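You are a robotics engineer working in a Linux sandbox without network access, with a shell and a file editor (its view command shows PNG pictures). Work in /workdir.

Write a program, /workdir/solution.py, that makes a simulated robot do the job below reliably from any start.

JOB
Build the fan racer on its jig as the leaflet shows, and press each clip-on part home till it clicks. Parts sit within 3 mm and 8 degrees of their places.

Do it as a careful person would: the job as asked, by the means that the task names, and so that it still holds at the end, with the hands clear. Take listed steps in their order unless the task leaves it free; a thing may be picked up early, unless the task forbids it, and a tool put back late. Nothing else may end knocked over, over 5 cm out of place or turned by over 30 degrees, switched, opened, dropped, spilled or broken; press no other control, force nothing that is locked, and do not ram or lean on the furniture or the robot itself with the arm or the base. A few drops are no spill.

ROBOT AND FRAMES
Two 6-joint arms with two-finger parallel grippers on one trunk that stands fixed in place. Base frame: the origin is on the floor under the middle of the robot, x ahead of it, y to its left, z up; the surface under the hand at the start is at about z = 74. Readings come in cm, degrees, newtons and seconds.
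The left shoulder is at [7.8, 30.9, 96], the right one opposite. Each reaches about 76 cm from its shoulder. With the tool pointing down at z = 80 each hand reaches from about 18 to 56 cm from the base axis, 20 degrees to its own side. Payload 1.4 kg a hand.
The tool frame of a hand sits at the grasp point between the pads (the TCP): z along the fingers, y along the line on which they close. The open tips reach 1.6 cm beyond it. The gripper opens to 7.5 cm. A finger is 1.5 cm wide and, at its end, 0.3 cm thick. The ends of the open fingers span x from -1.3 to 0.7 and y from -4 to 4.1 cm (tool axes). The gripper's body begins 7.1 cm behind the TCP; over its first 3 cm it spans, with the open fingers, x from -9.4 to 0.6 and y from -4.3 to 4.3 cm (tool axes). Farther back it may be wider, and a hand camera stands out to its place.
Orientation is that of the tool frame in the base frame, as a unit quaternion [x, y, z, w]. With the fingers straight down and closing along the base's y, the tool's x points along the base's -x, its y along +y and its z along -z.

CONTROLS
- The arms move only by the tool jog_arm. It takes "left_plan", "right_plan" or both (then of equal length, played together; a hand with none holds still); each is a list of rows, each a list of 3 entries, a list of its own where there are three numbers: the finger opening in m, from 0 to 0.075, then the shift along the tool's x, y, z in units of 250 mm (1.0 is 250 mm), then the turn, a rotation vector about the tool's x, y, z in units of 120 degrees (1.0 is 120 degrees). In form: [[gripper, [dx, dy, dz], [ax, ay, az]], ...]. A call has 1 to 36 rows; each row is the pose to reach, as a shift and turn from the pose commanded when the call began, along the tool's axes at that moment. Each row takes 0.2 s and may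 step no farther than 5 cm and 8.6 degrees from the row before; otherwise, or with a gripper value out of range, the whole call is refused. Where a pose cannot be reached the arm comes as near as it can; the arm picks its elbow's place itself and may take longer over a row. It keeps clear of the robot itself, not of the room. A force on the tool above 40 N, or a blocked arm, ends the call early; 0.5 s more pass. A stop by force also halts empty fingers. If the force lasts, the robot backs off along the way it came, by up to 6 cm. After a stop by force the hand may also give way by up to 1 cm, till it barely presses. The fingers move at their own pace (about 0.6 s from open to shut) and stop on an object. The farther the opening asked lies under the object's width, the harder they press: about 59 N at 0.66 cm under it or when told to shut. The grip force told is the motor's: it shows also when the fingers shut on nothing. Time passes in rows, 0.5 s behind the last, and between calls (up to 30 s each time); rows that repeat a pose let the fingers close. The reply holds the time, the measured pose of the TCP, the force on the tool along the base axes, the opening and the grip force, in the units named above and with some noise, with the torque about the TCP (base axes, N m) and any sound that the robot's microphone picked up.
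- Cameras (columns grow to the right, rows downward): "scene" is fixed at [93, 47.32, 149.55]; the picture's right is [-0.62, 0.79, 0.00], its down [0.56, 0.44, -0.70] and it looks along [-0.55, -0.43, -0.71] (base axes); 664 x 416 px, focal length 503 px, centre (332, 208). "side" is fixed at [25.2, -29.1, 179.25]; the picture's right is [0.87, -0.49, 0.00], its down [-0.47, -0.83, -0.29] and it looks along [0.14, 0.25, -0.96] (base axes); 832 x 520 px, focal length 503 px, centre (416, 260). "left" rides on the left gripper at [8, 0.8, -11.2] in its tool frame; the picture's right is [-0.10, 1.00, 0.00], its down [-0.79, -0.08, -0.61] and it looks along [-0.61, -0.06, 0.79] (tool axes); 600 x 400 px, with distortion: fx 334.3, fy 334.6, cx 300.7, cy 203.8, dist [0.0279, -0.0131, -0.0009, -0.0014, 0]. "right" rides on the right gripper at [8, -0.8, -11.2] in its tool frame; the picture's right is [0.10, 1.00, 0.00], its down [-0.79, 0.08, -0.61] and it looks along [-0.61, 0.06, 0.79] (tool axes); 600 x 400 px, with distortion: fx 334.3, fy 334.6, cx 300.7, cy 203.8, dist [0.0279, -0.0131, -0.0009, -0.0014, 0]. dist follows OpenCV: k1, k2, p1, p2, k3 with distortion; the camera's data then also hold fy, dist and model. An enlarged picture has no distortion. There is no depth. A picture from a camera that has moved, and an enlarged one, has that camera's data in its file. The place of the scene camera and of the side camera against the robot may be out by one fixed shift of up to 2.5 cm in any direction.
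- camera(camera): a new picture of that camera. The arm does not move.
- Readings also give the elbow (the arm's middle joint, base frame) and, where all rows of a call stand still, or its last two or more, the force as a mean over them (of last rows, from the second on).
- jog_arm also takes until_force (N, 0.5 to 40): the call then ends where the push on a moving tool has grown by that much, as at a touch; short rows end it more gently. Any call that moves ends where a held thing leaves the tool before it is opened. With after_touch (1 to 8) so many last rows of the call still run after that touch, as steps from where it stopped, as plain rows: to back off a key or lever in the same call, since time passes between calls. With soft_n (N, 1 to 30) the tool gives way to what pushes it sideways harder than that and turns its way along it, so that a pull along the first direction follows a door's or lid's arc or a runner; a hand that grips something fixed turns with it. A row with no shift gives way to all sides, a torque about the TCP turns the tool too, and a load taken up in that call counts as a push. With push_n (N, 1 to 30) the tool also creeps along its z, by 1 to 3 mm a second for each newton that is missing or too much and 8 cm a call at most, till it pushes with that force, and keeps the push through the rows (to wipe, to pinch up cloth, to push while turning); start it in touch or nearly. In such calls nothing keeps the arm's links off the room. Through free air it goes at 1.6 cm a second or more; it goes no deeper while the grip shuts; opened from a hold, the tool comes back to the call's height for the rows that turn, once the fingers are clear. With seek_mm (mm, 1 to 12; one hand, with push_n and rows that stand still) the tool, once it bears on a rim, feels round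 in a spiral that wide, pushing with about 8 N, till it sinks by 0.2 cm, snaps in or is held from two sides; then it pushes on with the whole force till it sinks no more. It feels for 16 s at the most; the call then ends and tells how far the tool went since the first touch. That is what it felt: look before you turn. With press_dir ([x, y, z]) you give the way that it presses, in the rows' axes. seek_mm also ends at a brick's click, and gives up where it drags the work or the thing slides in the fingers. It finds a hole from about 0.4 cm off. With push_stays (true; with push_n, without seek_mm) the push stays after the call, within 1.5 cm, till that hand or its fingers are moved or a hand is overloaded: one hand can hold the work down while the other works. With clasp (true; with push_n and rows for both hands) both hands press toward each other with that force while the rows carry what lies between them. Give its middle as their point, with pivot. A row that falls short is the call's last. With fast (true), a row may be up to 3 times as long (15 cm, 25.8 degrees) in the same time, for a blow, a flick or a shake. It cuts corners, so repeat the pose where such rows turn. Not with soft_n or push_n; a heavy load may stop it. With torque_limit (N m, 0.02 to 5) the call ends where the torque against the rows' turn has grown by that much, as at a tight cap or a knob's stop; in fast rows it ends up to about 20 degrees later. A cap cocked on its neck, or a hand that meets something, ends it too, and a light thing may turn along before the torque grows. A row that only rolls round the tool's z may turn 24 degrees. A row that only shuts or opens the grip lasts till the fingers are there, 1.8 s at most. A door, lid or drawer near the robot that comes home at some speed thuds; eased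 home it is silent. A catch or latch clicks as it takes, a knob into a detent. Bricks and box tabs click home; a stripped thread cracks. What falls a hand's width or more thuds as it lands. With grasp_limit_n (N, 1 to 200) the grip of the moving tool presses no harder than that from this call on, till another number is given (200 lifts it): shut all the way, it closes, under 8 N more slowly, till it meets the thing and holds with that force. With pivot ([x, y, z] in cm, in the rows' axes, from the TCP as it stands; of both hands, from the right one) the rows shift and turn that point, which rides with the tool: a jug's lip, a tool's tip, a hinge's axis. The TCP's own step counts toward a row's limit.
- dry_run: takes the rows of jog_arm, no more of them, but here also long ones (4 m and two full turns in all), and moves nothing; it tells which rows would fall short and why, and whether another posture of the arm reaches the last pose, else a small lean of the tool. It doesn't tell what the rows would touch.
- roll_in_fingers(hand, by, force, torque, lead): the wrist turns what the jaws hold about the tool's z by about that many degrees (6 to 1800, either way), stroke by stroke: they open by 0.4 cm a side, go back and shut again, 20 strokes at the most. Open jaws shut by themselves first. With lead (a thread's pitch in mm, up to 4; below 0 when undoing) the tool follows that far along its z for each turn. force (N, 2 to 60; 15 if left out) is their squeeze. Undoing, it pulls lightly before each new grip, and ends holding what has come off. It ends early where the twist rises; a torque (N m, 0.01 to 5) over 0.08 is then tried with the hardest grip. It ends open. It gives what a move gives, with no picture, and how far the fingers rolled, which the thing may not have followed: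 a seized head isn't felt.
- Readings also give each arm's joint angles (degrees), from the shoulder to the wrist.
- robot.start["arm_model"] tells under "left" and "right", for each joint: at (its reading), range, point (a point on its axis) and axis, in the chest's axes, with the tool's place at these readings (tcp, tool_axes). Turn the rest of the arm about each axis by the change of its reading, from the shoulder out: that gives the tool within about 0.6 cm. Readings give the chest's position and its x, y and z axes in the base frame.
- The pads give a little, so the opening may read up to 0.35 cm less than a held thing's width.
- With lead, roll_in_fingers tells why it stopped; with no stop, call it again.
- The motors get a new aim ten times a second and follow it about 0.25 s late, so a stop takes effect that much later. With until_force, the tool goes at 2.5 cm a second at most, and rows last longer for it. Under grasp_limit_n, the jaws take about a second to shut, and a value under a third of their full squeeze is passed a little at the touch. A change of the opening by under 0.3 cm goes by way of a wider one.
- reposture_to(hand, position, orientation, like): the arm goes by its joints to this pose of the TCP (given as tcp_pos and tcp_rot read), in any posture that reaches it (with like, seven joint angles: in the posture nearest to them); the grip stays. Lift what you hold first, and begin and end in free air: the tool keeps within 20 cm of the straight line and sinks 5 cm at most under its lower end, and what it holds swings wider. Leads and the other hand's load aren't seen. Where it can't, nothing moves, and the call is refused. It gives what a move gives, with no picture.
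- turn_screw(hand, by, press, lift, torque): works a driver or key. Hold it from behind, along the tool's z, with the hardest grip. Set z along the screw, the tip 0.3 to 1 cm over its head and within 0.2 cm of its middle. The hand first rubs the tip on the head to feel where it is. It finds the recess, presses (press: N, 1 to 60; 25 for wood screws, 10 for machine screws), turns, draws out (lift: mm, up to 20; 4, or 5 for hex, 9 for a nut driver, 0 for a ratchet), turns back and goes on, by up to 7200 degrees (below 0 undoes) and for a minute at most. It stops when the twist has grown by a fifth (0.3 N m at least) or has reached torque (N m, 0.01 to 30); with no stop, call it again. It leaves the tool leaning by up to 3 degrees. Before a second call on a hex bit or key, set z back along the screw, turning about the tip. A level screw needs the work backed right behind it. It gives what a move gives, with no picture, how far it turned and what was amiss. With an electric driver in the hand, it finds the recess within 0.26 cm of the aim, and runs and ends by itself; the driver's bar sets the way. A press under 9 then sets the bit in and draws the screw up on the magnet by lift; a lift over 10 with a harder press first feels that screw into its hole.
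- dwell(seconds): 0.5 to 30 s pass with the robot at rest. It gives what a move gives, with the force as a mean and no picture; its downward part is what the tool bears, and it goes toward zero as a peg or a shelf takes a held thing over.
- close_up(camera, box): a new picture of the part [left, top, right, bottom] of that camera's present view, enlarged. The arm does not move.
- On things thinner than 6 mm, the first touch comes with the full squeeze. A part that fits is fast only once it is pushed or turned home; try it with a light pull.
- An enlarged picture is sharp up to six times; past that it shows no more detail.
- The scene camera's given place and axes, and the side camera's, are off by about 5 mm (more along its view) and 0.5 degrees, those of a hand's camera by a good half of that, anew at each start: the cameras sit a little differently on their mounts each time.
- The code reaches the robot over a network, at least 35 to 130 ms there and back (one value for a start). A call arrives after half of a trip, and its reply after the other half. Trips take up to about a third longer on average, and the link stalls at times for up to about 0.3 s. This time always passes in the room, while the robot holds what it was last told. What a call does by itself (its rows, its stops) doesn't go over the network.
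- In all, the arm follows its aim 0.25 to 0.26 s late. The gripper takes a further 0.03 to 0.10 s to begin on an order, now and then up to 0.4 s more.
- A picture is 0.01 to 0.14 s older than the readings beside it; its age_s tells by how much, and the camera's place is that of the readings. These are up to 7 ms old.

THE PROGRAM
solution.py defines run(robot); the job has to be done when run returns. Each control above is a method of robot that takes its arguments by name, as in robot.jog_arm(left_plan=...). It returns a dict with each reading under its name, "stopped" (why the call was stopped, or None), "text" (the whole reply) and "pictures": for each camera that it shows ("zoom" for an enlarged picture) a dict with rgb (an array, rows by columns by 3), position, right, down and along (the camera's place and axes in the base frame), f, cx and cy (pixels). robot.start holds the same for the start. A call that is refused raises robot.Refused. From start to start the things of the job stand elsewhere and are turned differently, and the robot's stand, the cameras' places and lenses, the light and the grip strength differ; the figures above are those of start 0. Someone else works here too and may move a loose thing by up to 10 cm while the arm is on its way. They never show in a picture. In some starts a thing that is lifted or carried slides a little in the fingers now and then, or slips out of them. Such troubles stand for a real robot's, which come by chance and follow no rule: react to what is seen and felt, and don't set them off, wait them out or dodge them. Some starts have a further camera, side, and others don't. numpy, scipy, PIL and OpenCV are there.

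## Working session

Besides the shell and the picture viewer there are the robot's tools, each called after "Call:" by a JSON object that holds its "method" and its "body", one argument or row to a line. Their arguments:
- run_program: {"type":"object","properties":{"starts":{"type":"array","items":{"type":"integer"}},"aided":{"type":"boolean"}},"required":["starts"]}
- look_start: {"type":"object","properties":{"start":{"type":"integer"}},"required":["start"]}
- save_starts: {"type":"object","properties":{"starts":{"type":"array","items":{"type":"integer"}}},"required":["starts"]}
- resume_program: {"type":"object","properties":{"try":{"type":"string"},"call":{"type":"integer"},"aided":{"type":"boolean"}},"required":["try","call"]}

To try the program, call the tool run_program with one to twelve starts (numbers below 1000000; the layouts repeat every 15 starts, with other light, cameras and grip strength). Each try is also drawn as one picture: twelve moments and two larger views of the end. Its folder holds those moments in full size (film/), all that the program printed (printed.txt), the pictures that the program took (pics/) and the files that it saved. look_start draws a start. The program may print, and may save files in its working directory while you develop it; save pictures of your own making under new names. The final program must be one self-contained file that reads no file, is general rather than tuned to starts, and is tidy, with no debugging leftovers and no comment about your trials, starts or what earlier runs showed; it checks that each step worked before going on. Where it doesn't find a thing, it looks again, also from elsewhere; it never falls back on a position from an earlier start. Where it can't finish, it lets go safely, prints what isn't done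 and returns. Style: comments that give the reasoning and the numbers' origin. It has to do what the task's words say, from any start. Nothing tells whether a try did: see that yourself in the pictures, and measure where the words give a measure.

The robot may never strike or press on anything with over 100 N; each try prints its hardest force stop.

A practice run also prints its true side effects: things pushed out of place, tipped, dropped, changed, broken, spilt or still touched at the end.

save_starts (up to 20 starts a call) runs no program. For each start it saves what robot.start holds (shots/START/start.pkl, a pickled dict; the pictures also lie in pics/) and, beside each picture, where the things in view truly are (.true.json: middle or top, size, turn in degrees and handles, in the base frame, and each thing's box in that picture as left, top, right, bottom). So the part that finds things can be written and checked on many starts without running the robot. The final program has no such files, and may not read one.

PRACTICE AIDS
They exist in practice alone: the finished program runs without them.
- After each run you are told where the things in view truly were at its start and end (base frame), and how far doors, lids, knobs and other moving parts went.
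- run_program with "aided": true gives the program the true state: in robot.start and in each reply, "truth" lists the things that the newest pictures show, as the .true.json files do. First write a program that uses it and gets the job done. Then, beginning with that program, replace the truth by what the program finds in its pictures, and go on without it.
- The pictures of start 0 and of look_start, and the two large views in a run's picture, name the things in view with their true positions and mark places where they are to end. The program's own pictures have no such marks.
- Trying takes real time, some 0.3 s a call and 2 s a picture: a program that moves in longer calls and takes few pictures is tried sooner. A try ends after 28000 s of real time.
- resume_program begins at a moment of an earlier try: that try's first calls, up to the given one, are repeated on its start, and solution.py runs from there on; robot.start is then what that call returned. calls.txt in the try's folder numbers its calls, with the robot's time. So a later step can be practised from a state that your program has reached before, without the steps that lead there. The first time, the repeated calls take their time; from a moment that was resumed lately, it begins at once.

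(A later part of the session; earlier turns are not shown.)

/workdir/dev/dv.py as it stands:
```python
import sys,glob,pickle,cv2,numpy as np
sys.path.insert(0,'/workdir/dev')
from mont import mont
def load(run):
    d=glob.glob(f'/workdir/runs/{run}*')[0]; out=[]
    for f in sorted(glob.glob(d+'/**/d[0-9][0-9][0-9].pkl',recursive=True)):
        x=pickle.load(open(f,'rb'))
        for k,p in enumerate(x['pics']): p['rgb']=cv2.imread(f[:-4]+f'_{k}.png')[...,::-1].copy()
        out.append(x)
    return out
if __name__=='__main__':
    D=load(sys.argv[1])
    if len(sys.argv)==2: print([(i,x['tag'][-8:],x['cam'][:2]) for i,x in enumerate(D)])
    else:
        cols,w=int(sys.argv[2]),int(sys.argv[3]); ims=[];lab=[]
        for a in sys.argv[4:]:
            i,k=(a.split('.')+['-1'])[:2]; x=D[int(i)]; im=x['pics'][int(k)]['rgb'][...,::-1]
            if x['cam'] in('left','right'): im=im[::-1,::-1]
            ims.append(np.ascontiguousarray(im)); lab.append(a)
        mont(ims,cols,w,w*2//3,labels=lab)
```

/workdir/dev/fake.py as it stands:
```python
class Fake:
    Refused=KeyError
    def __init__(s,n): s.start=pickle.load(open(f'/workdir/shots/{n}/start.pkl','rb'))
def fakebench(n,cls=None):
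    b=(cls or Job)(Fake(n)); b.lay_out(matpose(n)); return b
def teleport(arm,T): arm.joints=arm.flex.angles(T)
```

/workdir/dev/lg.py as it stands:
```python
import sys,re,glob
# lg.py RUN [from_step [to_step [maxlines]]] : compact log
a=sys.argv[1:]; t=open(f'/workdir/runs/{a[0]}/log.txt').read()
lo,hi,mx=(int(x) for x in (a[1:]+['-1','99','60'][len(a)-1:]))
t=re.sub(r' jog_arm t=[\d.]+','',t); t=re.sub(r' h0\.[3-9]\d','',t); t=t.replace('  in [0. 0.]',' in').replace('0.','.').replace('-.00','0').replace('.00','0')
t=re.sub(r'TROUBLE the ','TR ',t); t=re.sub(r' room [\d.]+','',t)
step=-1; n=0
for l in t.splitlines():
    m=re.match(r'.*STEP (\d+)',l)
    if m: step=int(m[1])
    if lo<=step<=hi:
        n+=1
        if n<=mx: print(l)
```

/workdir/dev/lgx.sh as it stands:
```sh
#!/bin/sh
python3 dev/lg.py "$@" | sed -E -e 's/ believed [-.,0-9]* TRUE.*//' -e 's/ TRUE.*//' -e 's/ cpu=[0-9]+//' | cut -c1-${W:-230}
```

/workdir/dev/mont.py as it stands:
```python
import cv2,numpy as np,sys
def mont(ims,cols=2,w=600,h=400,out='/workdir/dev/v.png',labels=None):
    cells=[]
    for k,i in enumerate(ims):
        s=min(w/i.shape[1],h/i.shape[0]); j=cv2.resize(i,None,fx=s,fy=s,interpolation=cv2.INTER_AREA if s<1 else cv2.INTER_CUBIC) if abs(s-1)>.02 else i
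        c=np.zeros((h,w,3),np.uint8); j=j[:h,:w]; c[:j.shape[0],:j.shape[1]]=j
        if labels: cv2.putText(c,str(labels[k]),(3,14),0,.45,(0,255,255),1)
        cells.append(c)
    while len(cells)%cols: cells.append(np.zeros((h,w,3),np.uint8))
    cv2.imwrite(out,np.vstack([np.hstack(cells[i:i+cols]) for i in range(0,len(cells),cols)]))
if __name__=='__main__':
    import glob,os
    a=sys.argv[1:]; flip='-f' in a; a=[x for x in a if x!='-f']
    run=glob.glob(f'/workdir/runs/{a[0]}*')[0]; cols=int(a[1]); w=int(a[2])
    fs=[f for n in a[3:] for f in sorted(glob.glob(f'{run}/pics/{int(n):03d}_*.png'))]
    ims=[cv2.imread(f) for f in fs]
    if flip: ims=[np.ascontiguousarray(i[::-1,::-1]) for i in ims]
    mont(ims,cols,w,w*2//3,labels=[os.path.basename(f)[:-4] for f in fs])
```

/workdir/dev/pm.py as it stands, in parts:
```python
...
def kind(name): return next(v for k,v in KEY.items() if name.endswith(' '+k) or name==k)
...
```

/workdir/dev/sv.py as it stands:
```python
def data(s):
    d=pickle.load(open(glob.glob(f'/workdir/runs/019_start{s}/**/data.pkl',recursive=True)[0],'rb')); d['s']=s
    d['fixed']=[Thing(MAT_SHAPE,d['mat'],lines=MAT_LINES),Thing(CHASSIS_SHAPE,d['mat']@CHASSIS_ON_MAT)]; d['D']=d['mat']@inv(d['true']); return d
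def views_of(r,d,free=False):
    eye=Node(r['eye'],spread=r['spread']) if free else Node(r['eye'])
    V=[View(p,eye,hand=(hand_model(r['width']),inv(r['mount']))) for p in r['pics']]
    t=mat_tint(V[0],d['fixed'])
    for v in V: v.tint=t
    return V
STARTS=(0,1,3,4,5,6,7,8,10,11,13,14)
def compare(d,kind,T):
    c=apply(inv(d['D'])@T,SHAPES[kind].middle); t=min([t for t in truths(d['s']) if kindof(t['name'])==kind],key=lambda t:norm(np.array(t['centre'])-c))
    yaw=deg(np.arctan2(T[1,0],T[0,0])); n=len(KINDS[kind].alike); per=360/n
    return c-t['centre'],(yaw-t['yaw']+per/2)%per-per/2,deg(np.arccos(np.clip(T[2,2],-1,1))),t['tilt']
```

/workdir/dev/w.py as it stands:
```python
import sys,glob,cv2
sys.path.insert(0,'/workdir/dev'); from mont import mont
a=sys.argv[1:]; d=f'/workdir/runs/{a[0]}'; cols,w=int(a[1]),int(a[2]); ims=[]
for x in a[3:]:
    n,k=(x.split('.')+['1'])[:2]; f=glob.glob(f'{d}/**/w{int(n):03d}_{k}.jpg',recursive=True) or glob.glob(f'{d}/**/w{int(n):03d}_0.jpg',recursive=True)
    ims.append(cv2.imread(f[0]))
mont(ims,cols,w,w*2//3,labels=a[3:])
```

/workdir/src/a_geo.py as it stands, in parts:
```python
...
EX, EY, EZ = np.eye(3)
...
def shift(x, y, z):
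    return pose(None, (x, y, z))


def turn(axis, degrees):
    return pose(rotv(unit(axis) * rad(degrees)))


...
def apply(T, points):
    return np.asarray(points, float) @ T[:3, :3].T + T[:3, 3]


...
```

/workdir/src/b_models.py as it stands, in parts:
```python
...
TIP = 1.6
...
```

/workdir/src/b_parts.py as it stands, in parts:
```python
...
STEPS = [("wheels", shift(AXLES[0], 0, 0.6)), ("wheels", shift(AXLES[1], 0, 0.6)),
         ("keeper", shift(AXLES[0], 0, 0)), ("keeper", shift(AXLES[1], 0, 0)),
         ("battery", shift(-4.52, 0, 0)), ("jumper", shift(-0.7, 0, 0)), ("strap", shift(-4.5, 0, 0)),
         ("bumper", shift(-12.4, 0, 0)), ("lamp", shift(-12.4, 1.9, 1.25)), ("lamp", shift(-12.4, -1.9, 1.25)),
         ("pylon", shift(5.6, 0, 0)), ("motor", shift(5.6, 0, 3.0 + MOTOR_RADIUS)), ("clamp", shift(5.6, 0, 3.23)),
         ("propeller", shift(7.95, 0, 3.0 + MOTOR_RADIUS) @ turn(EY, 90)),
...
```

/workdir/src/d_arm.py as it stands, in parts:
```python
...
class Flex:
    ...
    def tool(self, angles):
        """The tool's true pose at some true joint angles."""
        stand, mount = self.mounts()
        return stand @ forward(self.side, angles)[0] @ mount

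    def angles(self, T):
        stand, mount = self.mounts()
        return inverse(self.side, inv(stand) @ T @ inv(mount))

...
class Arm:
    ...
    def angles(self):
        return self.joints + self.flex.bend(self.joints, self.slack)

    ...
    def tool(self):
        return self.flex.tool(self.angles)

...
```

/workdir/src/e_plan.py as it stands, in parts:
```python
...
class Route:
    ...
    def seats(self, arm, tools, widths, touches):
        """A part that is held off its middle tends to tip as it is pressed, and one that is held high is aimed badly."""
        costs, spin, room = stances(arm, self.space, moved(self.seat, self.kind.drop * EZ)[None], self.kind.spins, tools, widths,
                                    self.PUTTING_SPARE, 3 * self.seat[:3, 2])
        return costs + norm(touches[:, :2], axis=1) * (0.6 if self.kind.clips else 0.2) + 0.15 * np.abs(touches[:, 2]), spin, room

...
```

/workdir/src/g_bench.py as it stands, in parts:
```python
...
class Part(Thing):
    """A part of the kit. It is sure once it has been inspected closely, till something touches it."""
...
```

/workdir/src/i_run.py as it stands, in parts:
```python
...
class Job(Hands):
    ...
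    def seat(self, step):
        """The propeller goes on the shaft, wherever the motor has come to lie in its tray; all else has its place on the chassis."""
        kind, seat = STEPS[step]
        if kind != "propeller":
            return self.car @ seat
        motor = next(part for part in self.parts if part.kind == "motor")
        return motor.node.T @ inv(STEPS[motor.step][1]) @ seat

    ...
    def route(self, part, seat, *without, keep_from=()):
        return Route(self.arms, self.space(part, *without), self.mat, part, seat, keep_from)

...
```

```bash
cd /workdir && cat src/c_fit.py | sed -n 1,260p
```

```text
# ---------------------------------------------------------------------------------------------
# Measuring: the edges of the models are fitted to the edges in the pictures.
# ---------------------------------------------------------------------------------------------
class Node:
    """An unknown pose, with what is believed about it before any picture is looked at."""

    def __init__(self, T, cm=None, degrees=None, spread=None):
        self.T, self.prior = T.copy(), T.copy()
        self.free = cm is not None or spread is not None
        if cm is not None:
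            spread = np.diag(np.r_[rad(np.ones(3) * degrees), np.ones(3) * cm] ** 2)
        self.spread = spread if self.free else np.zeros((6, 6))
        self.firmness = np.linalg.inv(spread) if self.free else None


class Thing:
    """A model at a pose. Only things with a weight have their edges measured; all of them hide others."""

    def __init__(self, shape, node, weight=1.0, lines=None):
        self.shape, self.weight, self.lines = shape, weight, lines
        self.node = node if isinstance(node, Node) else Node(node)


def camera_pose(picture):
    u, _, v = np.linalg.svd(np.array([picture["right"], picture["down"], picture["along"]], float).T)
    return pose(u @ v, picture["position"])


def tones(rgb):
    """Two hues and the brightness as logarithms, so that light and colour cast only add to them."""
    r, g, b = np.moveaxis(np.log(np.asarray(rgb, np.float32) + 8), -1, 0)
    return np.stack([r - g, b - g, (r + g + b) / 3], -1)


class View:
    """A picture without distortion, the node of its camera, and the fingers that stand in its way."""

    def __init__(self, picture, eye, tint=(0, 0, 0), hand=None):
        rgb = np.ascontiguousarray(picture["rgb"][..., :3])
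        self.f, self.centre = float(picture["f"]), np.array([picture["cx"], picture["cy"]], float)
        if picture.get("dist") is not None:
            K = np.array([[self.f, 0, self.centre[0] - 0.5], [0, self.f, self.centre[1] - 0.5], [0, 0, 1]])
            raw = K.copy()
            raw[1, 1] = picture.get("fy", self.f)
            rgb = cv2.undistort(rgb, raw, np.array(picture["dist"], float), None, K)
        self.rgb = cv2.GaussianBlur(rgb.astype(np.float32), (0, 0), 0.7)
        self.size = np.array(rgb.shape[1::-1])
        self.eye, self.tint, self.hand = eye, np.array(tint, float), hand

    def pixels(self, points):
        inside = apply(inv(self.eye.T), points)
        return inside[..., :2] / np.maximum(inside[..., 2:], 1e-3) * self.f + self.centre

    def rays(self, pixels):
        flat = (np.asarray(pixels, float) - self.centre) / self.f
        return unit(np.concatenate([flat, np.ones(flat.shape[:-1] + (1,))], -1)) @ self.eye.T[:3, :3].T

    def grid(self, cell):
        return np.stack(np.meshgrid(*((np.arange(n // cell) + 0.5) * cell for n in self.size)), -1)

    def holds(self, pixels, margin=0):
        return ((pixels > margin) & (pixels < self.size - margin)).all(-1)

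    def colours(self, pixels):
        where = np.asarray(pixels - 0.5, np.float32).reshape(len(pixels), -1, 2)
        found = cv2.remap(self.rgb, where, None, cv2.INTER_LINEAR, borderMode=cv2.BORDER_REPLICATE)
        return found.reshape(pixels.shape[:-1] + (3,))

    def solids(self, things):
        found = [(t.shape, t.node.T) for t in things]
        return found + [(self.hand[0], self.eye.T @ self.hand[1])] if self.hand else found


def model_edges(thing, origin):
    """The outlines and creases of a thing as seen from origin: their ends, the way out of the
    solid, whether each is an outline, whether it is smooth, its rounding and how far it is trusted."""
    T, found = thing.node.T, []
    o = (origin - T[:3, 3]) @ T[:3, :3]
    for piece in thing.shape:
        if not piece.trust:
            continue
        a, b = piece.normals[piece.sides[:, 0]], piece.normals[piece.sides[:, 1]]
        to = o - piece.ends[:, 0]
        front_a, front_b = (a * to).sum(1) > 0, (b * to).sum(1) > 0
        outline = front_a != front_b
        crease = front_a & front_b & ((a * b).sum(1) < 0.8) & (not piece.smooth)     # it bends by over 37 degrees
        keep = outline | crease
        ends, outline, mean = piece.ends[keep], outline[keep], unit(a + b)[keep]
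        across = unit(np.cross(ends[:, 1] - ends[:, 0], to[keep]))
        across *= np.where((across * mean).sum(1) < 0, -1, 1)[:, None]
        ends = ends + piece.rounding * np.where(outline[:, None], across, mean)[:, None]
        found.append(np.c_[ends.reshape(-1, 6), across, outline,
                           np.full((len(ends), 3), (piece.smooth, piece.rounding, piece.trust))])
    found = np.vstack(found) if found else np.zeros((0, 13))
    ends, out = apply(T, found[:, :6].reshape(-1, 2, 3)), found[:, 6:9] @ T[:3, :3].T
    return ends, out, *(found[:, 9:11].T > 0), *found[:, 11:].T


def spaced(view, ends, spacing):
    """Points about spacing pixels apart on those parts of some segments that lie in the view, and
    the segment of each."""
    inside = apply(inv(view.eye.T), ends)
    low, high = np.zeros(len(ends)), np.ones(len(ends))
    (left, top), (right, bottom) = (4 - view.centre) / view.f, (view.size - 4 - view.centre) / view.f
    for wall in ((1, 0, -left), (-1, 0, right), (0, 1, -top), (0, -1, bottom)):
        a, b = (inside @ wall).T
        cut = a / np.where(np.abs(a - b) < 1e-9, 1e-9, a - b)
        low, high = np.where(a < 0, np.maximum(low, cut), low), np.where(b < 0, np.minimum(high, cut), high)
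        high[(a < 0) & (b < 0)] = -1
    cuts = np.c_[low, np.maximum(low, high)]
    tips = inside[:, :1] + cuts[..., None] * (inside[:, 1:] - inside[:, :1])
    depth = np.maximum(tips[..., 2], 1e-3)
    length = norm(np.diff(tips[..., :2] / depth[..., None], axis=1)[:, 0], axis=1) * view.f
    golden = np.arange(len(ends)) * 0.618 % 1      # short segments take turns at getting a point
    counts = np.where(high > low, np.minimum(length / spacing + golden, 40), 0).astype(int)
    which = np.repeat(np.arange(len(ends)), counts)
    s = (np.arange(len(which)) - np.repeat(np.cumsum(counts) - counts, counts) + 0.5) / counts[which]
    s = s * depth[which, 0] / (s * depth[which, 0] + (1 - s) * depth[which, 1])     # evenly in the picture
    s = cuts[which, 0] + s * (cuts[which, 1] - cuts[which, 0])
    return ends[which, 0] + s[:, None] * (ends[which, 1] - ends[which, 0]), which


class Marks:
    """Points on the visible edges (or printed lines) of one thing in one view, and where they are found."""

    def __init__(self, view, things, thing, spacing, printed=False):
        self.view, self.thing, self.printed = view, thing, printed
        origin, T = view.eye.T[:3, 3], thing.node.T
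        if printed:
            ends = apply(T, thing.lines)
            out, outline = np.cross(ends[:, 1] - ends[:, 0], EZ), np.zeros(len(ends), bool)
            smooth, rounding, trust = outline, np.zeros(len(ends)), np.ones(len(ends))
        else:
            ends, out, outline, smooth, rounding, trust = model_edges(thing, origin)
        points, which = spaced(view, ends, spacing)
        self.count = len(points)
        if not self.count:
            return
        far = norm(points - origin, axis=1)
        pixels = view.pixels(points)
        along = unit(view.pixels(points + 0.01 * unit(ends[which, 1] - ends[which, 0])) - pixels)
        across = along[:, ::-1] * (1, -1)
        across *= np.where(((view.pixels(points + 0.01 * unit(out[which])) - pixels) * across).sum(1) < 0, -1, 1)[:, None]
        # A ray to each side tells whether the edge is in sight and which colours meet there.
        side = (1.5 + 0.5 * rounding[which] * view.f / far)[:, None] * across
        side = side * 4 if printed else side
        solids, me = view.solids(things), things.index(thing)
        hits = cast(origin, view.rays(np.vstack([pixels - side, pixels + side])), solids)
        reach, who, paint, normal = (h.reshape(2, self.count, *h.shape[1:]) for h in hits)
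        slack = 0.25 + 8 * norm(side, axis=1) * far / view.f
        keep = (who[0] == me) & (np.abs(reach[0] - far) < slack) & (reach[1] > far - slack)
        keep &= (who[1] == me) | (outline[which] & (reach[1] > far - 0.3))
        keep &= (paint[1] != HIDDEN) & (paint[0] != HIDDEN)
        if printed:
            keep &= (paint == MAT).all(0)
        else:
            keep &= (paint[0] != paint[1]) | (((normal[0] * normal[1]).sum(1) < 0.85) & ~smooth[which])
        self.count = int(keep.sum())
        self.points, self.across = apply(inv(T), points[keep]), across[keep]
        self.paint, self.lit = paint[:, keep], normal[:, keep, 2]
        self.scale = view.f / far[keep]
        # The points of one edge err together, so a long edge counts for less than their number.
        crowd = np.bincount(which[keep], minlength=1)[which[keep]] * spacing / self.scale
        self.trust = trust[which[keep]] * thing.weight * spacing / self.scale / np.sqrt(0.3 * np.maximum(crowd, 0.3))
        self.trust = np.minimum(self.trust, thing.weight) * np.where(self.paint[0] == self.paint[1], 0.4, 1)

    def search(self, reach):
        """Finds the likeliest edge within reach pixels across each point."""
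        view = self.view
        self.pixels = view.pixels(apply(self.thing.node.T, self.points))
        steps = np.arange(-reach - 4, reach + 5)
        grid = self.pixels[:, None] + steps[:, None] * self.across[:, None]
        along = (self.across[:, ::-1] * (1, -1))[:, None]
        rgb = sum(view.colours(grid + k * along) for k in (-2, 0, 2)) / 3
        tone = tones(rgb) - view.tint
        at = lambda a, k: a[:, 3 + k:len(steps) - 3 + k]
        if self.printed:
            light = tone[..., 2]
            strength = at(light, 0) - (at(light, -3) + at(light, 3)) / 2
            ridge = at(light, 0) - np.maximum(at(light, -3), at(light, 3))
            hue = ((at(tone, 3) + at(tone, -3))[..., :2] / 2 - TONES[MAT, :2]) / 0.2
            score = np.clip(ridge / 0.06, 0, 1) * np.exp(-0.5 * (hue ** 2).sum(-1))
        else:
            inner, outer = (at(tone, -2) + at(tone, -3)) / 2, (at(tone, 2) + at(tone, 3)) / 2
            strength = norm(at(rgb, 1) - at(rgb, -1), axis=-1) / (at(rgb, 0).mean(-1) + 25) ** 0.5
            want, play = TONES[self.paint][:, :, None], PLAY[self.paint][:, :, None]
            same = (self.paint[0] == self.paint[1])[:, None, None]
            step = want[0] - want[1] + 0.4 * (self.lit[0] - self.lit[1])[:, None, None] * EZ
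            bleed = 0.2 * norm(step[..., :2], axis=-1, keepdims=True)     # a bright paint tints its neighbour
            miss = ((inner - outer - step) / (np.hypot(*play) * np.where(same, (1, 1, 0.7), 1) + bleed)) ** 2
            for seen, k in ((inner, 0), (outer, 1)):
                miss[..., :2] += 0.5 * ((seen - want[k])[..., :2] / (np.hypot(play[k][..., :2], 0.06) + bleed)) ** 2
            score = strength ** 2 / (strength ** 2 + 0.6) / (1 + miss.sum(-1) / 6) ** 3
        before, here, after = strength[:, :-2], strength[:, 1:-1], strength[:, 2:]
        score = score[:, 1:-1] * ((here >= before) & (here > after)) * view.holds(grid[:, 4:-4], 3)
        best = (score / (1 + (steps[4:-4] / reach) ** 2)).argmax(1)
        before, here, after, self.score = (a[np.arange(self.count), best] for a in (before, here, after, score))
        self.offset = steps[4:-4][best] + 0.5 * (after - before) / np.maximum(2 * here - before - after, 1e-6)
        self.score = np.minimum(self.score / 0.5, 1)

    def errors(self):
        """How far the found edges lie from the model's (pixels), and how that changes as a point moves."""
        view, points = self.view, apply(self.thing.node.T, self.points)
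        inside = apply(inv(view.eye.T), points)
        error = self.offset - ((view.pixels(points) - self.pixels) * self.across).sum(1)
        slope = np.c_[self.across, -(self.across * inside[:, :2]).sum(1) / inside[:, 2]] * view.f / inside[:, 2:]
        return error, slope @ view.eye.T[:3, :3].T, points

    def noise(self):
        """An edge is found to about half a pixel, and the models are right to about 0.15 mm."""
        return np.hypot(0.45, 0.015 * self.scale)


class Tie:
    """The belief that one node (a held part) keeps the pose relative in the frame of another (a camera)."""

    def __init__(self, carrier, rider, relative, spread):
        self.carrier, self.rider, self.relative, self.firmness = carrier, rider, relative, np.linalg.inv(spread)

    def terms(self):
        R, arm = self.carrier.T[:3, :3], self.rider.T[:3, 3] - self.carrier.T[:3, 3]
        by_rider = np.kron(np.eye(2), R.T)
        by_carrier = -by_rider @ np.block([[np.eye(3), np.zeros((3, 3))], [-skew(arm), np.eye(3)]])
        return gap(inv(self.carrier.T) @ self.rider.T, self.relative), by_carrier, by_rider


class Fit:
    """Fits all free nodes of some views and things at once, searching ever closer (reaches, in cm at
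    the thing) to where the last round left the edges."""

    def __init__(self, views, things, reaches=(0.5, 0.25, 0.12, 0.06), tie=None, spacing=7):
        nodes = [v.eye for v in views] + [t.node for t in things] + ([tie.carrier, tie.rider] if tie else [])
        self.nodes = [n for n in dict.fromkeys(nodes) if n.free]
        self.tie = tie
        for reach in reaches:
            self.marks = []
            for view, thing in product(views, things):
                if thing.weight and (view.eye.free or thing.node.free or not self.nodes):
                    sparse = spacing if thing.node.free else 2 * spacing
                    self.marks.append(Marks(view, things, thing, sparse))
                    if thing.lines is not None and reach < 1.6:     # farther off, one line passes for the next
                        self.marks.append(Marks(view, things, thing, sparse, printed=True))
            self.marks = [m for m in self.marks if m.count]
            for m in self.marks:
                m.reach = int(np.clip(reach * np.median(m.scale), 3, 60))
                m.search(m.reach)
            for narrowing in (1, 0.5, 0.25, 0.15):
                self.improve(narrowing)

    def span(self, node):
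        k = 6 * self.nodes.index(node)
        return slice(k, k + 6)

    def improve(self, narrowing):
        """One Gauss-Newton step, in which edges that are far off count for little."""
        n = 6 * len(self.nodes)
        H, g = np.zeros((n, n)), np.zeros(n)
        for node in self.nodes:
            H[self.span(node), self.span(node)] += node.firmness
```

```bash
cd /workdir && for r in 023_start17 023_start24 023_start26; do echo "== $r"; W=250 dev/lgx.sh $r 4 4 22; done; ls runs | grep ^023
```

```text
== 023_start17
STEP 4 battery t=328
 inspect battery 2 views sup .60 margin 10 at [-13.8 -19.3   .8] tilt 1 64
 take right cost 6.0 w 2.64/4.9 weak 1.7 tilt 29 [.55 .08 1] [.56 .13 1] off .14 width 2.5 sup .53 in hand .9,1.1,-1.0° -.33,.04,.13 67
 SLID .36 -.3,-1.9,.6° .31,.09,.21 68
 open +1.21 jump -.04,-.04,.05 set down at [-9.  6.  .] tilt 0 sup .45 -.8,-.1,2.1° -.05,-.60,-.04 70
 inspect battery 2 views sup .61 margin 10 at [-9.1  5.3  .8] tilt 0 72
 take left cost 5.3 w 2.64/4.9 weak 2.4 tilt 12 [.53 .01 0] [.51 .03 1] off .11 width 2.5 sup .49 in hand .3,-.3,.1° .06,0,.18 75
 in (-.07,-.03) F0:.02,-.01,.02 snug -.50,-.25,-.15 HOME 78
 open +1.21 jump -.02,.02,-.04 end .50 accept .07 .3 -.3,-.1,-.0° -.02,-.03,-.06 79
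 gauge .46 .2,-.7,-.1° -.05,-.03,.01 83
== 023_start24
STEP 4 battery t=442
 inspect battery 2 views sup .64 margin 10 at [-1.6  -5.5   .8] tilt 1 87
 take right cost 5.5 w 2.64/4.9 weak 2.4 tilt 18 [.46 .03 1] [.50 .05 1] off .14 width 2.49 sup .39 in hand -.5,1.7,1.9° -.06,.15,.22 90
 SLID .38 -.9,-.7,2.0° .23,.17,.20 91
 in (-.03,-.09) (.07,-.11) (0,-.07) F0:.04,-.23,.52 F3:.10,-.30,.55 F6:.13,-.28,.56 miss 96
  in [.   .05] SLID .35 .1,-1.4,.5° .20,.08,.24 97
 (-.02,.02) F0:.20,-.13,.21 F3:.29,-.25,.11 snug -.99,-.27,-.32 HOME 98
 open +1.21 jump -.03,-.01,-.02 end .38 accept .18 3.1 -.9,2.7,1.2° -.17,-.05,-.05 99
 gauge .51 .3,-.3,.7° -.06,-.03,0 103
== 023_start26
STEP 4 battery t=360
 inspect battery 2 views sup .50 margin 10 at [-8.6 36.   .8] tilt 0 76
 take left cost 23.1 w 2.64/4.9 weak 1.7 tilt 6 [.71 .03 1] [.64 .02 1] off .01 width 2.5 sup .57 in hand .2,-.3,-.2° .05,-.02,.12 79
 open +1.21 jump .01,-.08,.30 set down at [-9. 18.  .] tilt 0 sup .72 -.3,.0,-.3° -.07,.03,.01 81
 take right cost 17.3 w 4.87/7.2 weak 4.3 tilt 30 [.65 .02 1] [.64 .03 1] off .07 width 4.73 sup .67 in hand .7,.1,-.2° -.01,-.02,.02 84
 in (.07,-.08) (-.15,.06) (.11,-.01) (.04,-.12) F0:.05,.14,.49 F3:.07,.05,.54 F6:.05,0,.50 miss 90
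  in [-.05 -.05] (.01,.10) (-.07,0) F0:-.12,.07,.58 F3:-.11,-.02,.48 F6:-.08,-.05,.52 miss 93
  in [ .1 -.1] (-.02,-.13) (.03,.02) F0:.05,-.03,.58 F3:.07,-.12,.51 F6:.07,-.23,.49 miss 96
  in [-.15 -.15] (0,-.02) F0:-.26,-.16,.64 F3:-.24,-.23,.57 F6:-.22,-.29,.52 miss 98
  in [.2 .1] (-.07,.04) F0:.11,.12,.55 F3:.16,.04,.52 F6:.17,-.01,.48 miss 100
  in [-.15  .2 ] (0,.09) (-.02,.03) F0:-.12,.11,.55 F3:-.14,0,.48 F6:-.10,-.08,.45 miss 103
  in [ .1  -.25] (-.01,.03) F0:.16,.01,.44 F3:.14,-.05,.49 F6:.13,-.13,.51 miss 105
 open +1.21 jump -.05,.03,.02 set down at [-5. -5.  .] tilt 0 sup .62 -.0,-.7,-.2° -.22,.02,0 107
 take right cost 17.4 w 4.87/7.2 weak 4.3 tilt 31 [.65 0 0] [.64 .02 0] off .14 width 4.73 sup .64 in hand .5,-.0,-.4° -.02,0,.06 110
 in (.11,.07) (.03,-.02) F0:-.03,.18,.56 F3:-.01,.14,.59 F6:0,.06,.60 miss 114
  in [ .   -.05] (-.02,-.10) (.01,-.08) F0:-.02,.11,.64 F3:0,.03,.61 F6:.03,-.02,.60 miss 117
  in [ .15 -.05] (.03,.03) F0:.14,.10,.61 F3:.23,0,.50 F6:.20,-.08,.51 miss 119
  in [-.15 -.1 ] (-.05,-.11) (-.03,-.08) F0:-.15,-.11,.56 F3:-.12,-.21,.54 F6:-.15,-.23,.60 miss 122
  in [ .1 -.2] (-.03,0) F0:.12,-.04,.59 F3:.13,-.14,.54 F6:.17,-.19,.53 miss 124
  in [-.2   .15] (.04,-.18) (.09,-.01) (.08,0) F0:-.16,.11,.62 F3:-.16,.06,.68 F6:-.12,0,.65 miss 128
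  in [.2 .2] (.05,-.04) F0:.29,.16,.57 F3:.32,.05,.51 F6:.31,0,.54 miss 130
 open +1.21 jump -.02,.01,.01 set down at [-5. -5.  .] tilt 0 sup .64 -.0,-.7,-.2° -.25,.06,0 132
023_start15
023_start16
023_start17
023_start19
023_start20
023_start22
023_start24
023_start26
```

```bash
cd /workdir && sed -n 260,355p src/c_fit.py; W=220 dev/lgx.sh 023_start20 0 5 24
```

```text
            H[self.span(node), self.span(node)] += node.firmness
            g[self.span(node)] += node.firmness @ gap(node.prior, node.T)
        for m in self.marks:
            error, slope, points = m.errors()
            noise = m.noise()
            m.agreed = m.score / (1 + (error / np.maximum(2.5 * noise, narrowing * m.reach)) ** 2) ** 2
            J = np.zeros((m.count, n))
            for node, sign in ((m.thing.node, 1), (m.view.eye, -1)):
                if node.free:
                    J[:, self.span(node)] += sign * np.c_[np.cross(points - node.T[:3, 3], slope), slope]
            weighted = J.T * (m.agreed * m.trust / noise ** 2)
            H, g = H + weighted @ J, g + weighted @ error
        if self.tie:
            error, J = self.tie_terms()
            H, g = H + J.T @ self.tie.firmness @ J, g - J.T @ self.tie.firmness @ error
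        self.spread = np.linalg.inv(H)
        step = self.spread @ g
        for node in self.nodes:
            node.T = nudged(node.T, step[self.span(node)])
            node.spread = self.spread[self.span(node), self.span(node)]

    def tie_terms(self):
        error, by_carrier, by_rider = self.tie.terms()
        J = np.zeros((6, 6 * len(self.nodes)))
        for node, by in ((self.tie.carrier, by_carrier), (self.tie.rider, by_rider)):
            if node.free:
                J[:, self.span(node)] = by
        return error, J

    def support(self, thing=None, view=None, printed=False):
        """The share of the expected edges that was found in its place, how many were expected, and their weight."""
        chosen = [m for m in self.marks
                  if thing in (None, m.thing) and view in (None, m.view) and m.printed == printed]
        total = sum(m.trust.sum() for m in chosen)
        return sum((m.agreed * m.trust).sum() for m in chosen) / max(total, 1e-6), sum(m.count for m in chosen), total


def mat_tint(view, things):
    """The colour cast and exposure of a view: how far the mat in it lies from its usual tone."""
    grid = view.grid(20).reshape(-1, 2)
    on_mat = cast(view.eye.T[:3, 3], view.rays(grid), view.solids(things))[2] == MAT
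    found = tones(view.colours(grid[on_mat])) - TONES[MAT] if on_mat.sum() > 25 else view.tint[None]
    green = found[:, 0] < np.percentile(found[:, 0], 15) + 0.12     # whatever else may be there is redder
    return np.median(found[green], 0)


def paint_likes(rgb, tint):
    """For each pixel, how like each paint it is. The tails are heavy because of sheen and reflections."""
    tone, weights = (tones(rgb) - tint).astype(np.float32), PLAY ** -2
    terms = np.concatenate([tone ** 2, tone, np.ones_like(tone[..., :1])], -1)
    miss = terms @ np.c_[weights, -2 * weights * TONES, (weights * TONES ** 2).sum(1)].T.astype(np.float32)
    return (1 + miss / 8) ** -5.5 / PLAY.prod(1).astype(np.float32)


def paint_odds(rgb, tint):
    """For each pixel, how likely each of the plain paints is."""
    like = paint_likes(rgb, tint)
    like[..., [HIDDEN, CHROME, PRINT, HOLE]] = 0
    return like / like.sum(-1, keepdims=True)


def align_roughly(view, things, rng):
    """Moves a camera, within what is believed of it, to where the colours of its picture agree best with
    the things. The edge fit takes over from there."""
    eye, cell = view.eye, view.size[0] / 100
    columns, rows = np.meshgrid(*(np.arange(cell / 2, n, cell) for n in view.size))
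    rays = view.rays(np.c_[columns.ravel(), rows.ravel()])
    reach, who, paint, _ = cast(eye.T[:3, 3], rays, view.solids(things))
    painted = paint.reshape(rows.shape).astype(np.float32)
    hidden = cv2.dilate((painted == HIDDEN).astype(np.uint8), np.ones((3, 3))) > 0
    kernel = np.ones((9, 9))
    border = (cv2.dilate(painted, kernel) != cv2.erode(painted, kernel)) & ~hidden & (painted >= 0)
    chosen = rng.permutation(np.flatnonzero(border))[:1500]
    if len(chosen) < 50:
        return
    points, paint = eye.T[:3, 3] + rays[chosen] * reach[chosen, None], paint[chosen]
    weight = np.bincount(paint)[paint] ** -0.4      # small patches tell more than their size
    odds = paint_odds(cv2.resize(view.rgb, None, fx=2 / cell, fy=2 / cell, interpolation=cv2.INTER_AREA), view.tint)
    for alike in ([WOOD, BOARD, LABEL, BRASS], [WHITE, LABEL, STEEL], [BLACK, STEEL], [ORANGE, COPPER]):
        odds[..., alike] = np.maximum(odds[..., alike], 0.7 * odds[..., alike].sum(-1, keepdims=True))
    odds[..., [CHROME, PRINT]] = odds[..., [MAT, BLUE]]
    blind = cv2.resize(hidden.astype(np.uint8), odds.shape[1::-1], interpolation=cv2.INTER_NEAREST) > 0
    odds[blind] = 0.4
    mean, spread, firmness = np.zeros(6), 2 * eye.spread, np.linalg.inv(eye.spread)
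    for blur in (3, 2.5, 2, 1.5, 1, 1):
        soft = cv2.copyMakeBorder(cv2.GaussianBlur(odds.astype(np.float32), (0, 0), blur), 1, 1, 1, 1, cv2.BORDER_CONSTANT)
        soft[[0, -1]] = soft[:, [0, -1]] = 0.4
        twists = rng.multivariate_normal(mean, spread, 400)
        turns = Rotation.from_rotvec(twists[:, :3]).as_matrix() @ eye.T[:3, :3]
        inside = (points - eye.T[:3, 3] - twists[:, None, 3:]) @ turns
        at = (inside[..., :2] / np.maximum(inside[..., 2:], 1e-3) * view.f + view.centre) * 2 / cell + 1
        at = np.clip(at, 0, np.array(soft.shape[1::-1]) - 1).astype(int)
        score = soft[at[..., 1], at[..., 0], paint] @ weight / weight.sum()
        best = twists[np.argsort(0.001 * (twists @ firmness * twists).sum(1) - score)[:30]]
        mean, spread = best.mean(0), 1.3 * np.cov(best.T) + 0.003 * eye.spread
    eye.T = nudged(eye.T, mean)
STEP 0 wheels t=86
 inspect wheels 2 views sup .41 margin 10 at [-5.6  3.7  1.9] tilt 1 23
 take left cost 6.2 w 3.72/6.0 weak 2.7 tilt 5 [.40 .09 2] [.38 .08 2] off .02 width 3.67 sup .40 in hand .6,-.1,-.6° -.01,.30,.27 26
 in (-.01,.03) F0:.03,.01,-.06 HOME 29
 open +1.21 jump .07,.01,.11 end .51 accept .13 .9 .9,1.2,-.1° .01,-.13,-.02 30
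STEP 1 wheels t=134
 inspect wheels 2 views sup .33 margin 10 at [ 2.1 36.1  2. ] tilt 0 32
 take left cost 6.6 w 3.72/6.0 weak 2.8 tilt 18 [.46 .24 1] [.35 .23 1] off .12 width 3.67 sup .45 in hand -.2,.1,1.0° .05,.26,.11 35
 in (-.10,.06) (.03,.03) F0:-.02,.03,-.07 HOME 39
 open +1.21 jump .02,0,.08 end .49 accept .36 .2 .2,.3,.1° -.03,-.35,.07 40
STEP 2 keeper t=176
 inspect keeper 2 views sup .78 margin .04 at [-17.6  17.1   .1] tilt 28 42
 take left cost 9.5 w 2.80/5.1 weak 3.4 tilt 28 [.77 .05 1] [.72 .07 2] <thud, thud> off .07 width 1.97 TR fingers didn't shut on the keeper as they should 44
   LOST battery [-2.39 14.99  .84]
 inspect keeper 2 views None 46
   LOST keeper [-17.6   17.1    .08]
 TR keeper isn't where it was thought to be 46
survey 13: 4 views [] missing ['keeper', 'battery']
survey 13: 5 views [('battery', [2.0, 2.0])] missing ['keeper']
 inspect keeper 2 views sup .61 margin .06 at [-16.7  1.7   .4] tilt 31 57
 take left cost 9.2 w 2.80/5.1 weak 3.4 tilt 27 [.55 .17 3] [.70 .05 3] off .01 width 2.72 sup .68 in hand .3,1.5,.5° -.04,.05,.07 60
 in (-.09,-.05) (.09,-.08) (.06,-.14) (-.05,.07) F0:.03,.05,.14 <snap> F3:.07,.14,.10 HOME 66
 open +.33 jump -.01,-.03,-.02 end .48 accept .04 .9 .6,-.2,-.6° .01,.02,-.03 67
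STEP 3 keeper t=325
```

```bash
cd /workdir && python3 dev/w.py 023_start26 2 700 84.1 90.1 93.1 107.1
```

```text
(no output)
```

View /workdir/dev/v.png

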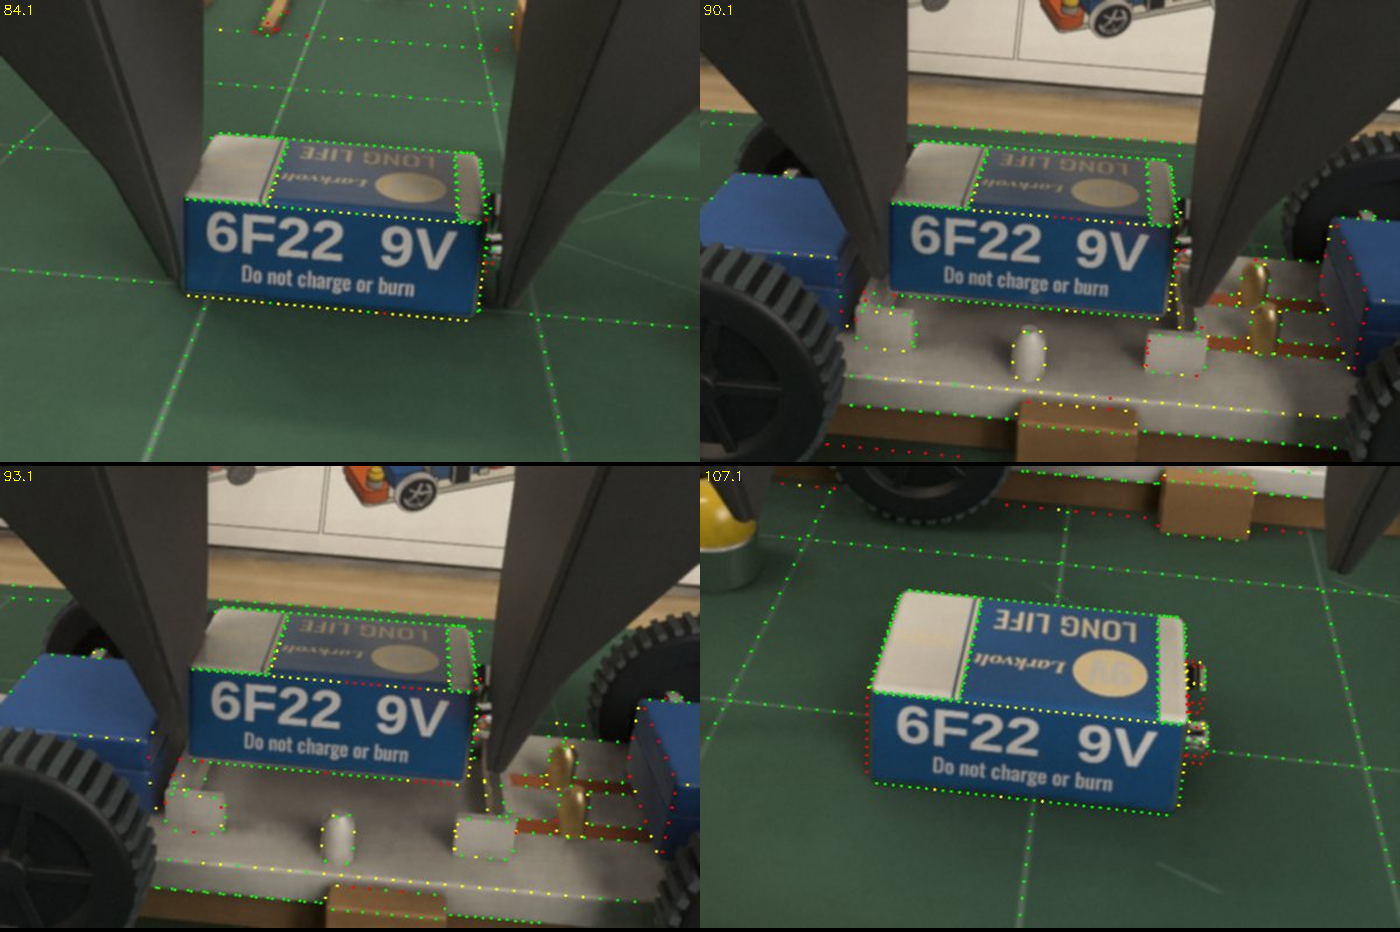

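```bash
cd /workdir && cat dev/lib.py | head -40; cat dev/t37.py; cat dev/t40.py
```

```text
import os
os.environ['OMP_NUM_THREADS']=os.environ['OPENBLAS_NUM_THREADS']='1'
import sys,pickle,json,glob
sys.path.insert(0,'/workdir/dev')
for f in sorted(glob.glob('/workdir/src/*.py')): exec(compile(open(f).read(),f,'exec'))
from dv import load
from mont import mont
np.set_printoptions(suppress=True,precision=3,linewidth=170)
def meas(r,side): return pose(Rotation.from_quat(r[side+'_tcp_rot']).as_matrix(),r[side+'_tcp_pos'])
def draw(view,fit,scale=1,flip=None,crop=None):
    im=np.clip(view.rgb[...,::-1],0,255).astype(np.uint8)
    if scale!=1: im=cv2.resize(im,None,fx=scale,fy=scale,interpolation=cv2.INTER_CUBIC)
    im=np.ascontiguousarray(im)
    for m in (fit.marks if fit else []):
        if m.view is view:
            px=view.pixels(apply(m.thing.node.T,m.points))*scale
            for p,a in zip(px,m.agreed):
                c=(0,255,0) if a>.4 else (0,255,255) if a>.1 else (0,0,255)
                cv2.circle(im,tuple(np.round((p-.5)*8).astype(int)),5 if scale<1.5 else 8,c,-1,cv2.LINE_AA,3)
    if crop is not None:
        c=(np.array(crop)*scale).astype(int); im=im[max(0,c[1]):c[3],max(0,c[0]):c[2]]
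    if (view.hand is not None) if flip is None else flip: im=np.ascontiguousarray(im[::-1,::-1])
    return im
def truths(s):
    seen={}
    for f in glob.glob(f'/workdir/shots/{s%15}/pics/*.true.json'):
        for t in json.load(open(f))['things']: seen[(t['name'],tuple(t['centre']))]=t
    return [t for k,t in sorted(seen.items())]
def matpose(s):
    g=[t for t in truths(s) if t['name']=='fan guard'][0]['centre']; return shift(g[0]+.48,g[1]+21.98,75.2)
def kindof(name): return 'wheels' if 'wheel' in name else name.split()[-1]
def tpose(t,M=None):
    k=kindof(t['name'])
    if k=='motor': return M@shift(10.0,-30.37,1.38)@turn(EZ,-90)
    if k=='propeller': return M@shift(.5,-30.47,1.0)@turn(EZ,-90)
    mid=SHAPES[k].middle
    T=shift(*t['centre'])@turn(EZ,t['yaw'])@shift(*-mid)
    if k!='wheels' and t['tilt']==0: T[2,3]=t['foot_top_z'][0]
    return T
def oldfingers(w):
exec(open('dev/lib.py').read()); exec(open('dev/fake.py').read())
W={**pickle.load(open('dev/founda.pkl','rb')),**pickle.load(open('dev/foundb.pkl','rb'))}
D=pickle.load(open('dev/riva.pkl','rb'))+pickle.load(open('dev/rivb.pkl','rb')); exec(open('dev/sv.py').read())
for s in map(int,sys.argv[1:]):
    b=fakebench(s); M=b.mat; t0=time.time(); out=[]
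    b.leaflet=M@W[s][0] if s in W else M@shift(21,0,-1.2); g=b.ground()
    for t in truths(s):
        k=kindof(t['name']); T=tpose(t,M)
        if t['tilt'] and k not in('motor','propeller') and s in W:
            T=min((M@X for kk,X in W[s][1] if kk==k),key=lambda X:norm(X[:3,3]-T[:3,3])); d=data(s)
            for ss,kk,R,_ in D:
                if ss==s and kk==k:
                    r=max(R,key=lambda r:r['A']-.15*r['N']); X=inv(d['D'])@r['T']
                    if norm(X[:3,3]-T[:3,3])<4: T=X
            if (s,k)==(10,'strap'): T=shift(*t['centre'])@turn(EZ,3)@turn(EY,90)@shift(0,0,-1.07)
        elif t['tilt'] and k not in('motor','propeller'): T=moved(T,-g.clearance(apply(T,SHAPES[k].hull),0)*EZ)
        b.parts.append(Part(k,KINDS[k].righted(T)))
    for step,(k,_) in enumerate(STEPS):
        o=''; t1=time.time()
        for hop in range(5):
            seat=b.seat(step); c=[p for p in b.parts if p.kind==k and p.step is None]
            part=min(c,key=lambda p:b.route(p,seat).start[0]) if len(c)>1 else c[0]; route=b.route(part,seat); mine=part
            bl=b.in_the_way(part,seat,route.start[0])
            if bl: o+='(%.0f %s aside)'%(route.start[0],bl.kind); route=b.route(bl,b.car@next(T for kk,T in STEPS if kk==bl.kind),keep_from=[part.centre,seat[:3,3]]); part=bl
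            cost,arm,n=route.start; o+='%s%.0f'%(arm.side[0],cost)
            if not np.isfinite(cost): o+='!!(take %.0f seat %.0f)'%tuple(min(c.min() for c in x.values()) for x in(route.taking,route.seating)); break
            goal,fin=route.goal(arm,route.grasps.tool[n],n)
            if fin: break
            o+='>' if goal[2,2]>.999 else '>t%.0f>'%deg(np.arccos(goal[2,2]))
            down=resting(part.shape,-goal[2,:3]) if goal[2,2]<.999 else -EZ; T=pose(aligning(goal[:3,:3]@down,-EZ)@goal[:3,:3],goal[:3,3]); T[2,3]+=MAT_Z-apply(T,part.shape.hull)[:,2].min(); part.node=Node(T)
        mine.node,mine.step=Node(seat),step; out.append(k[:4]+':'+o+('[%.0fs]'%(time.time()-t1) if time.time()-t1>6 else ''))
    print(s,'x%.0f'%b.car[0,3],'%.0fs'%(time.time()-t0),*out,flush=True)
exec(open('/workdir/dev/lib.py').read())
g=grasps_of('motor'); k=np.flatnonzero(g.width>3.5); k=k[np.argsort(g.weakness[k])]
for i in k[:400]:
    T=g.tool[i]
    if abs(T[2,2]+0.978)<0.01: print(i,round(g.weakness[i],2),'tip',apply(T,(0,0,TIP)).round(2),'x',T[:3,0].round(2),'z',T[:3,2].round(2))
```

```bash
cd /workdir && cat dev/fake.py; cat > dev/t41.py <<'E'
exec(open('dev/lib.py').read()); exec(open('dev/fake.py').read())
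s=int(sys.argv[1]); step=int(sys.argv[2])
b=fakebench(s); M=b.mat; b.leaflet=M@shift(21,0,-1.2)
for k in range(step):
    p=Part(STEPS[k][0],b.car@STEPS[k][1]); p.step=k; b.parts.append(p)
p=Part(STEPS[step][0],M@shift(-6,-5,2)@turn(EZ,-90)); b.parts.append(p)
r=b.route(p,b.car@STEPS[step][1]); g=r.grasps
for arm,c in r.seating.items():
    seen=set()
    for i in np.argsort(c)[:600]:
        if not np.isfinite(c[i]) or (round(g.width[i],1),g.family[i]) in seen or sum(w==round(g.width[i],1) for w,_ in seen)>2: continue
        seen.add((round(g.width[i],1),g.family[i])); T=g.tool[i]
        _,spin,room=r.seats(arm,g.tool[[i]],g.width[[i]],g.touch[[i]])
        print(arm.side,'cost %.1f w %.2f weak %.1f room %.1f'%(c[i],g.width[i],g.weakness[i],room.item()),'tips',apply(T,[(.6,0,TIP),(-.58,0,TIP)]).round(2).tolist(),'z',T[:3,2].round(2),'J',arm.flex.angles(r.seat@r.kind.spins[spin.item()]@T).round())
E
python3 dev/t41.py 11 4; python3 dev/t41.py 3 4
```

```text
class Fake:
    Refused=KeyError
    def __init__(s,n): s.start=pickle.load(open(f'/workdir/shots/{n}/start.pkl','rb'))
def fakebench(n,cls=None):
    b=(cls or Job)(Fake(n)); b.lay_out(matpose(n)); return b
def teleport(arm,T): arm.joints=arm.flex.angles(T)
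left cost 14.7 w 4.87 weak 5.4 room 0.0 tips [[0.0, -0.57, 0.49], [0.0, 0.22, 1.37]] z [ 0.    0.74 -0.67] J [-39.  70.  49.  21.  28. -29.]
right cost 11.9 w 4.87 weak 4.2 room 0.0 tips [[0.0, -0.69, 0.23], [0.0, 0.33, 0.82]] z [ 0.    0.5  -0.87] J [ 27.  67.  48.  38. -13.  24.]
right cost 12.2 w 4.87 weak 4.0 room 0.0 tips [[0.0, -0.66, 0.18], [0.0, 0.3, 0.87]] z [ 0.    0.59 -0.81] J [ 28.  60.  63.  24. -16.  23.]
right cost 12.7 w 4.87 weak 4.0 room 0.0 tips [[0.0, -0.62, 0.13], [0.0, 0.26, 0.92]] z [ 0.    0.67 -0.74] J [ 29.  56.  74.  12. -19.  22.]
left cost 7.7 w 2.64 weak 1.7 room 0.3 tips [[1.32, -0.0, 0.61], [1.91, -0.0, 1.64]] z [ 0.87  0.   -0.5 ] J [-14.  78.  34.  45. -57.  63.]
left cost 12.0 w 4.87 weak 4.2 room 0.0 tips [[0.0, -0.69, 0.23], [0.0, 0.33, 0.82]] z [ 0.    0.5  -0.87] J [-28.  68.  45.  40.  13. -24.]
left cost 12.2 w 4.87 weak 4.0 room 0.0 tips [[0.0, -0.66, 0.18], [0.0, 0.3, 0.87]] z [ 0.    0.59 -0.81] J [-29.  62.  60.  26.  16. -24.]
left cost 12.7 w 4.87 weak 4.0 room 0.0 tips [[0.0, -0.62, 0.13], [0.0, 0.26, 0.92]] z [ 0.    0.67 -0.74] J [-30.  57.  72.  13.  19. -23.]
right cost 13.3 w 4.87 weak 4.0 room 0.0 tips [[0.0, -0.62, 0.13], [0.0, 0.26, 0.92]] z [ 0.    0.67 -0.74] J [ 38.  74.  38.  32. -24.  30.]
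right cost 14.7 w 4.87 weak 5.4 room 0.0 tips [[0.0, -0.57, 0.49], [0.0, 0.22, 1.37]] z [ 0.    0.74 -0.67] J [ 39.  67.  54.  18. -28.  28.]
```

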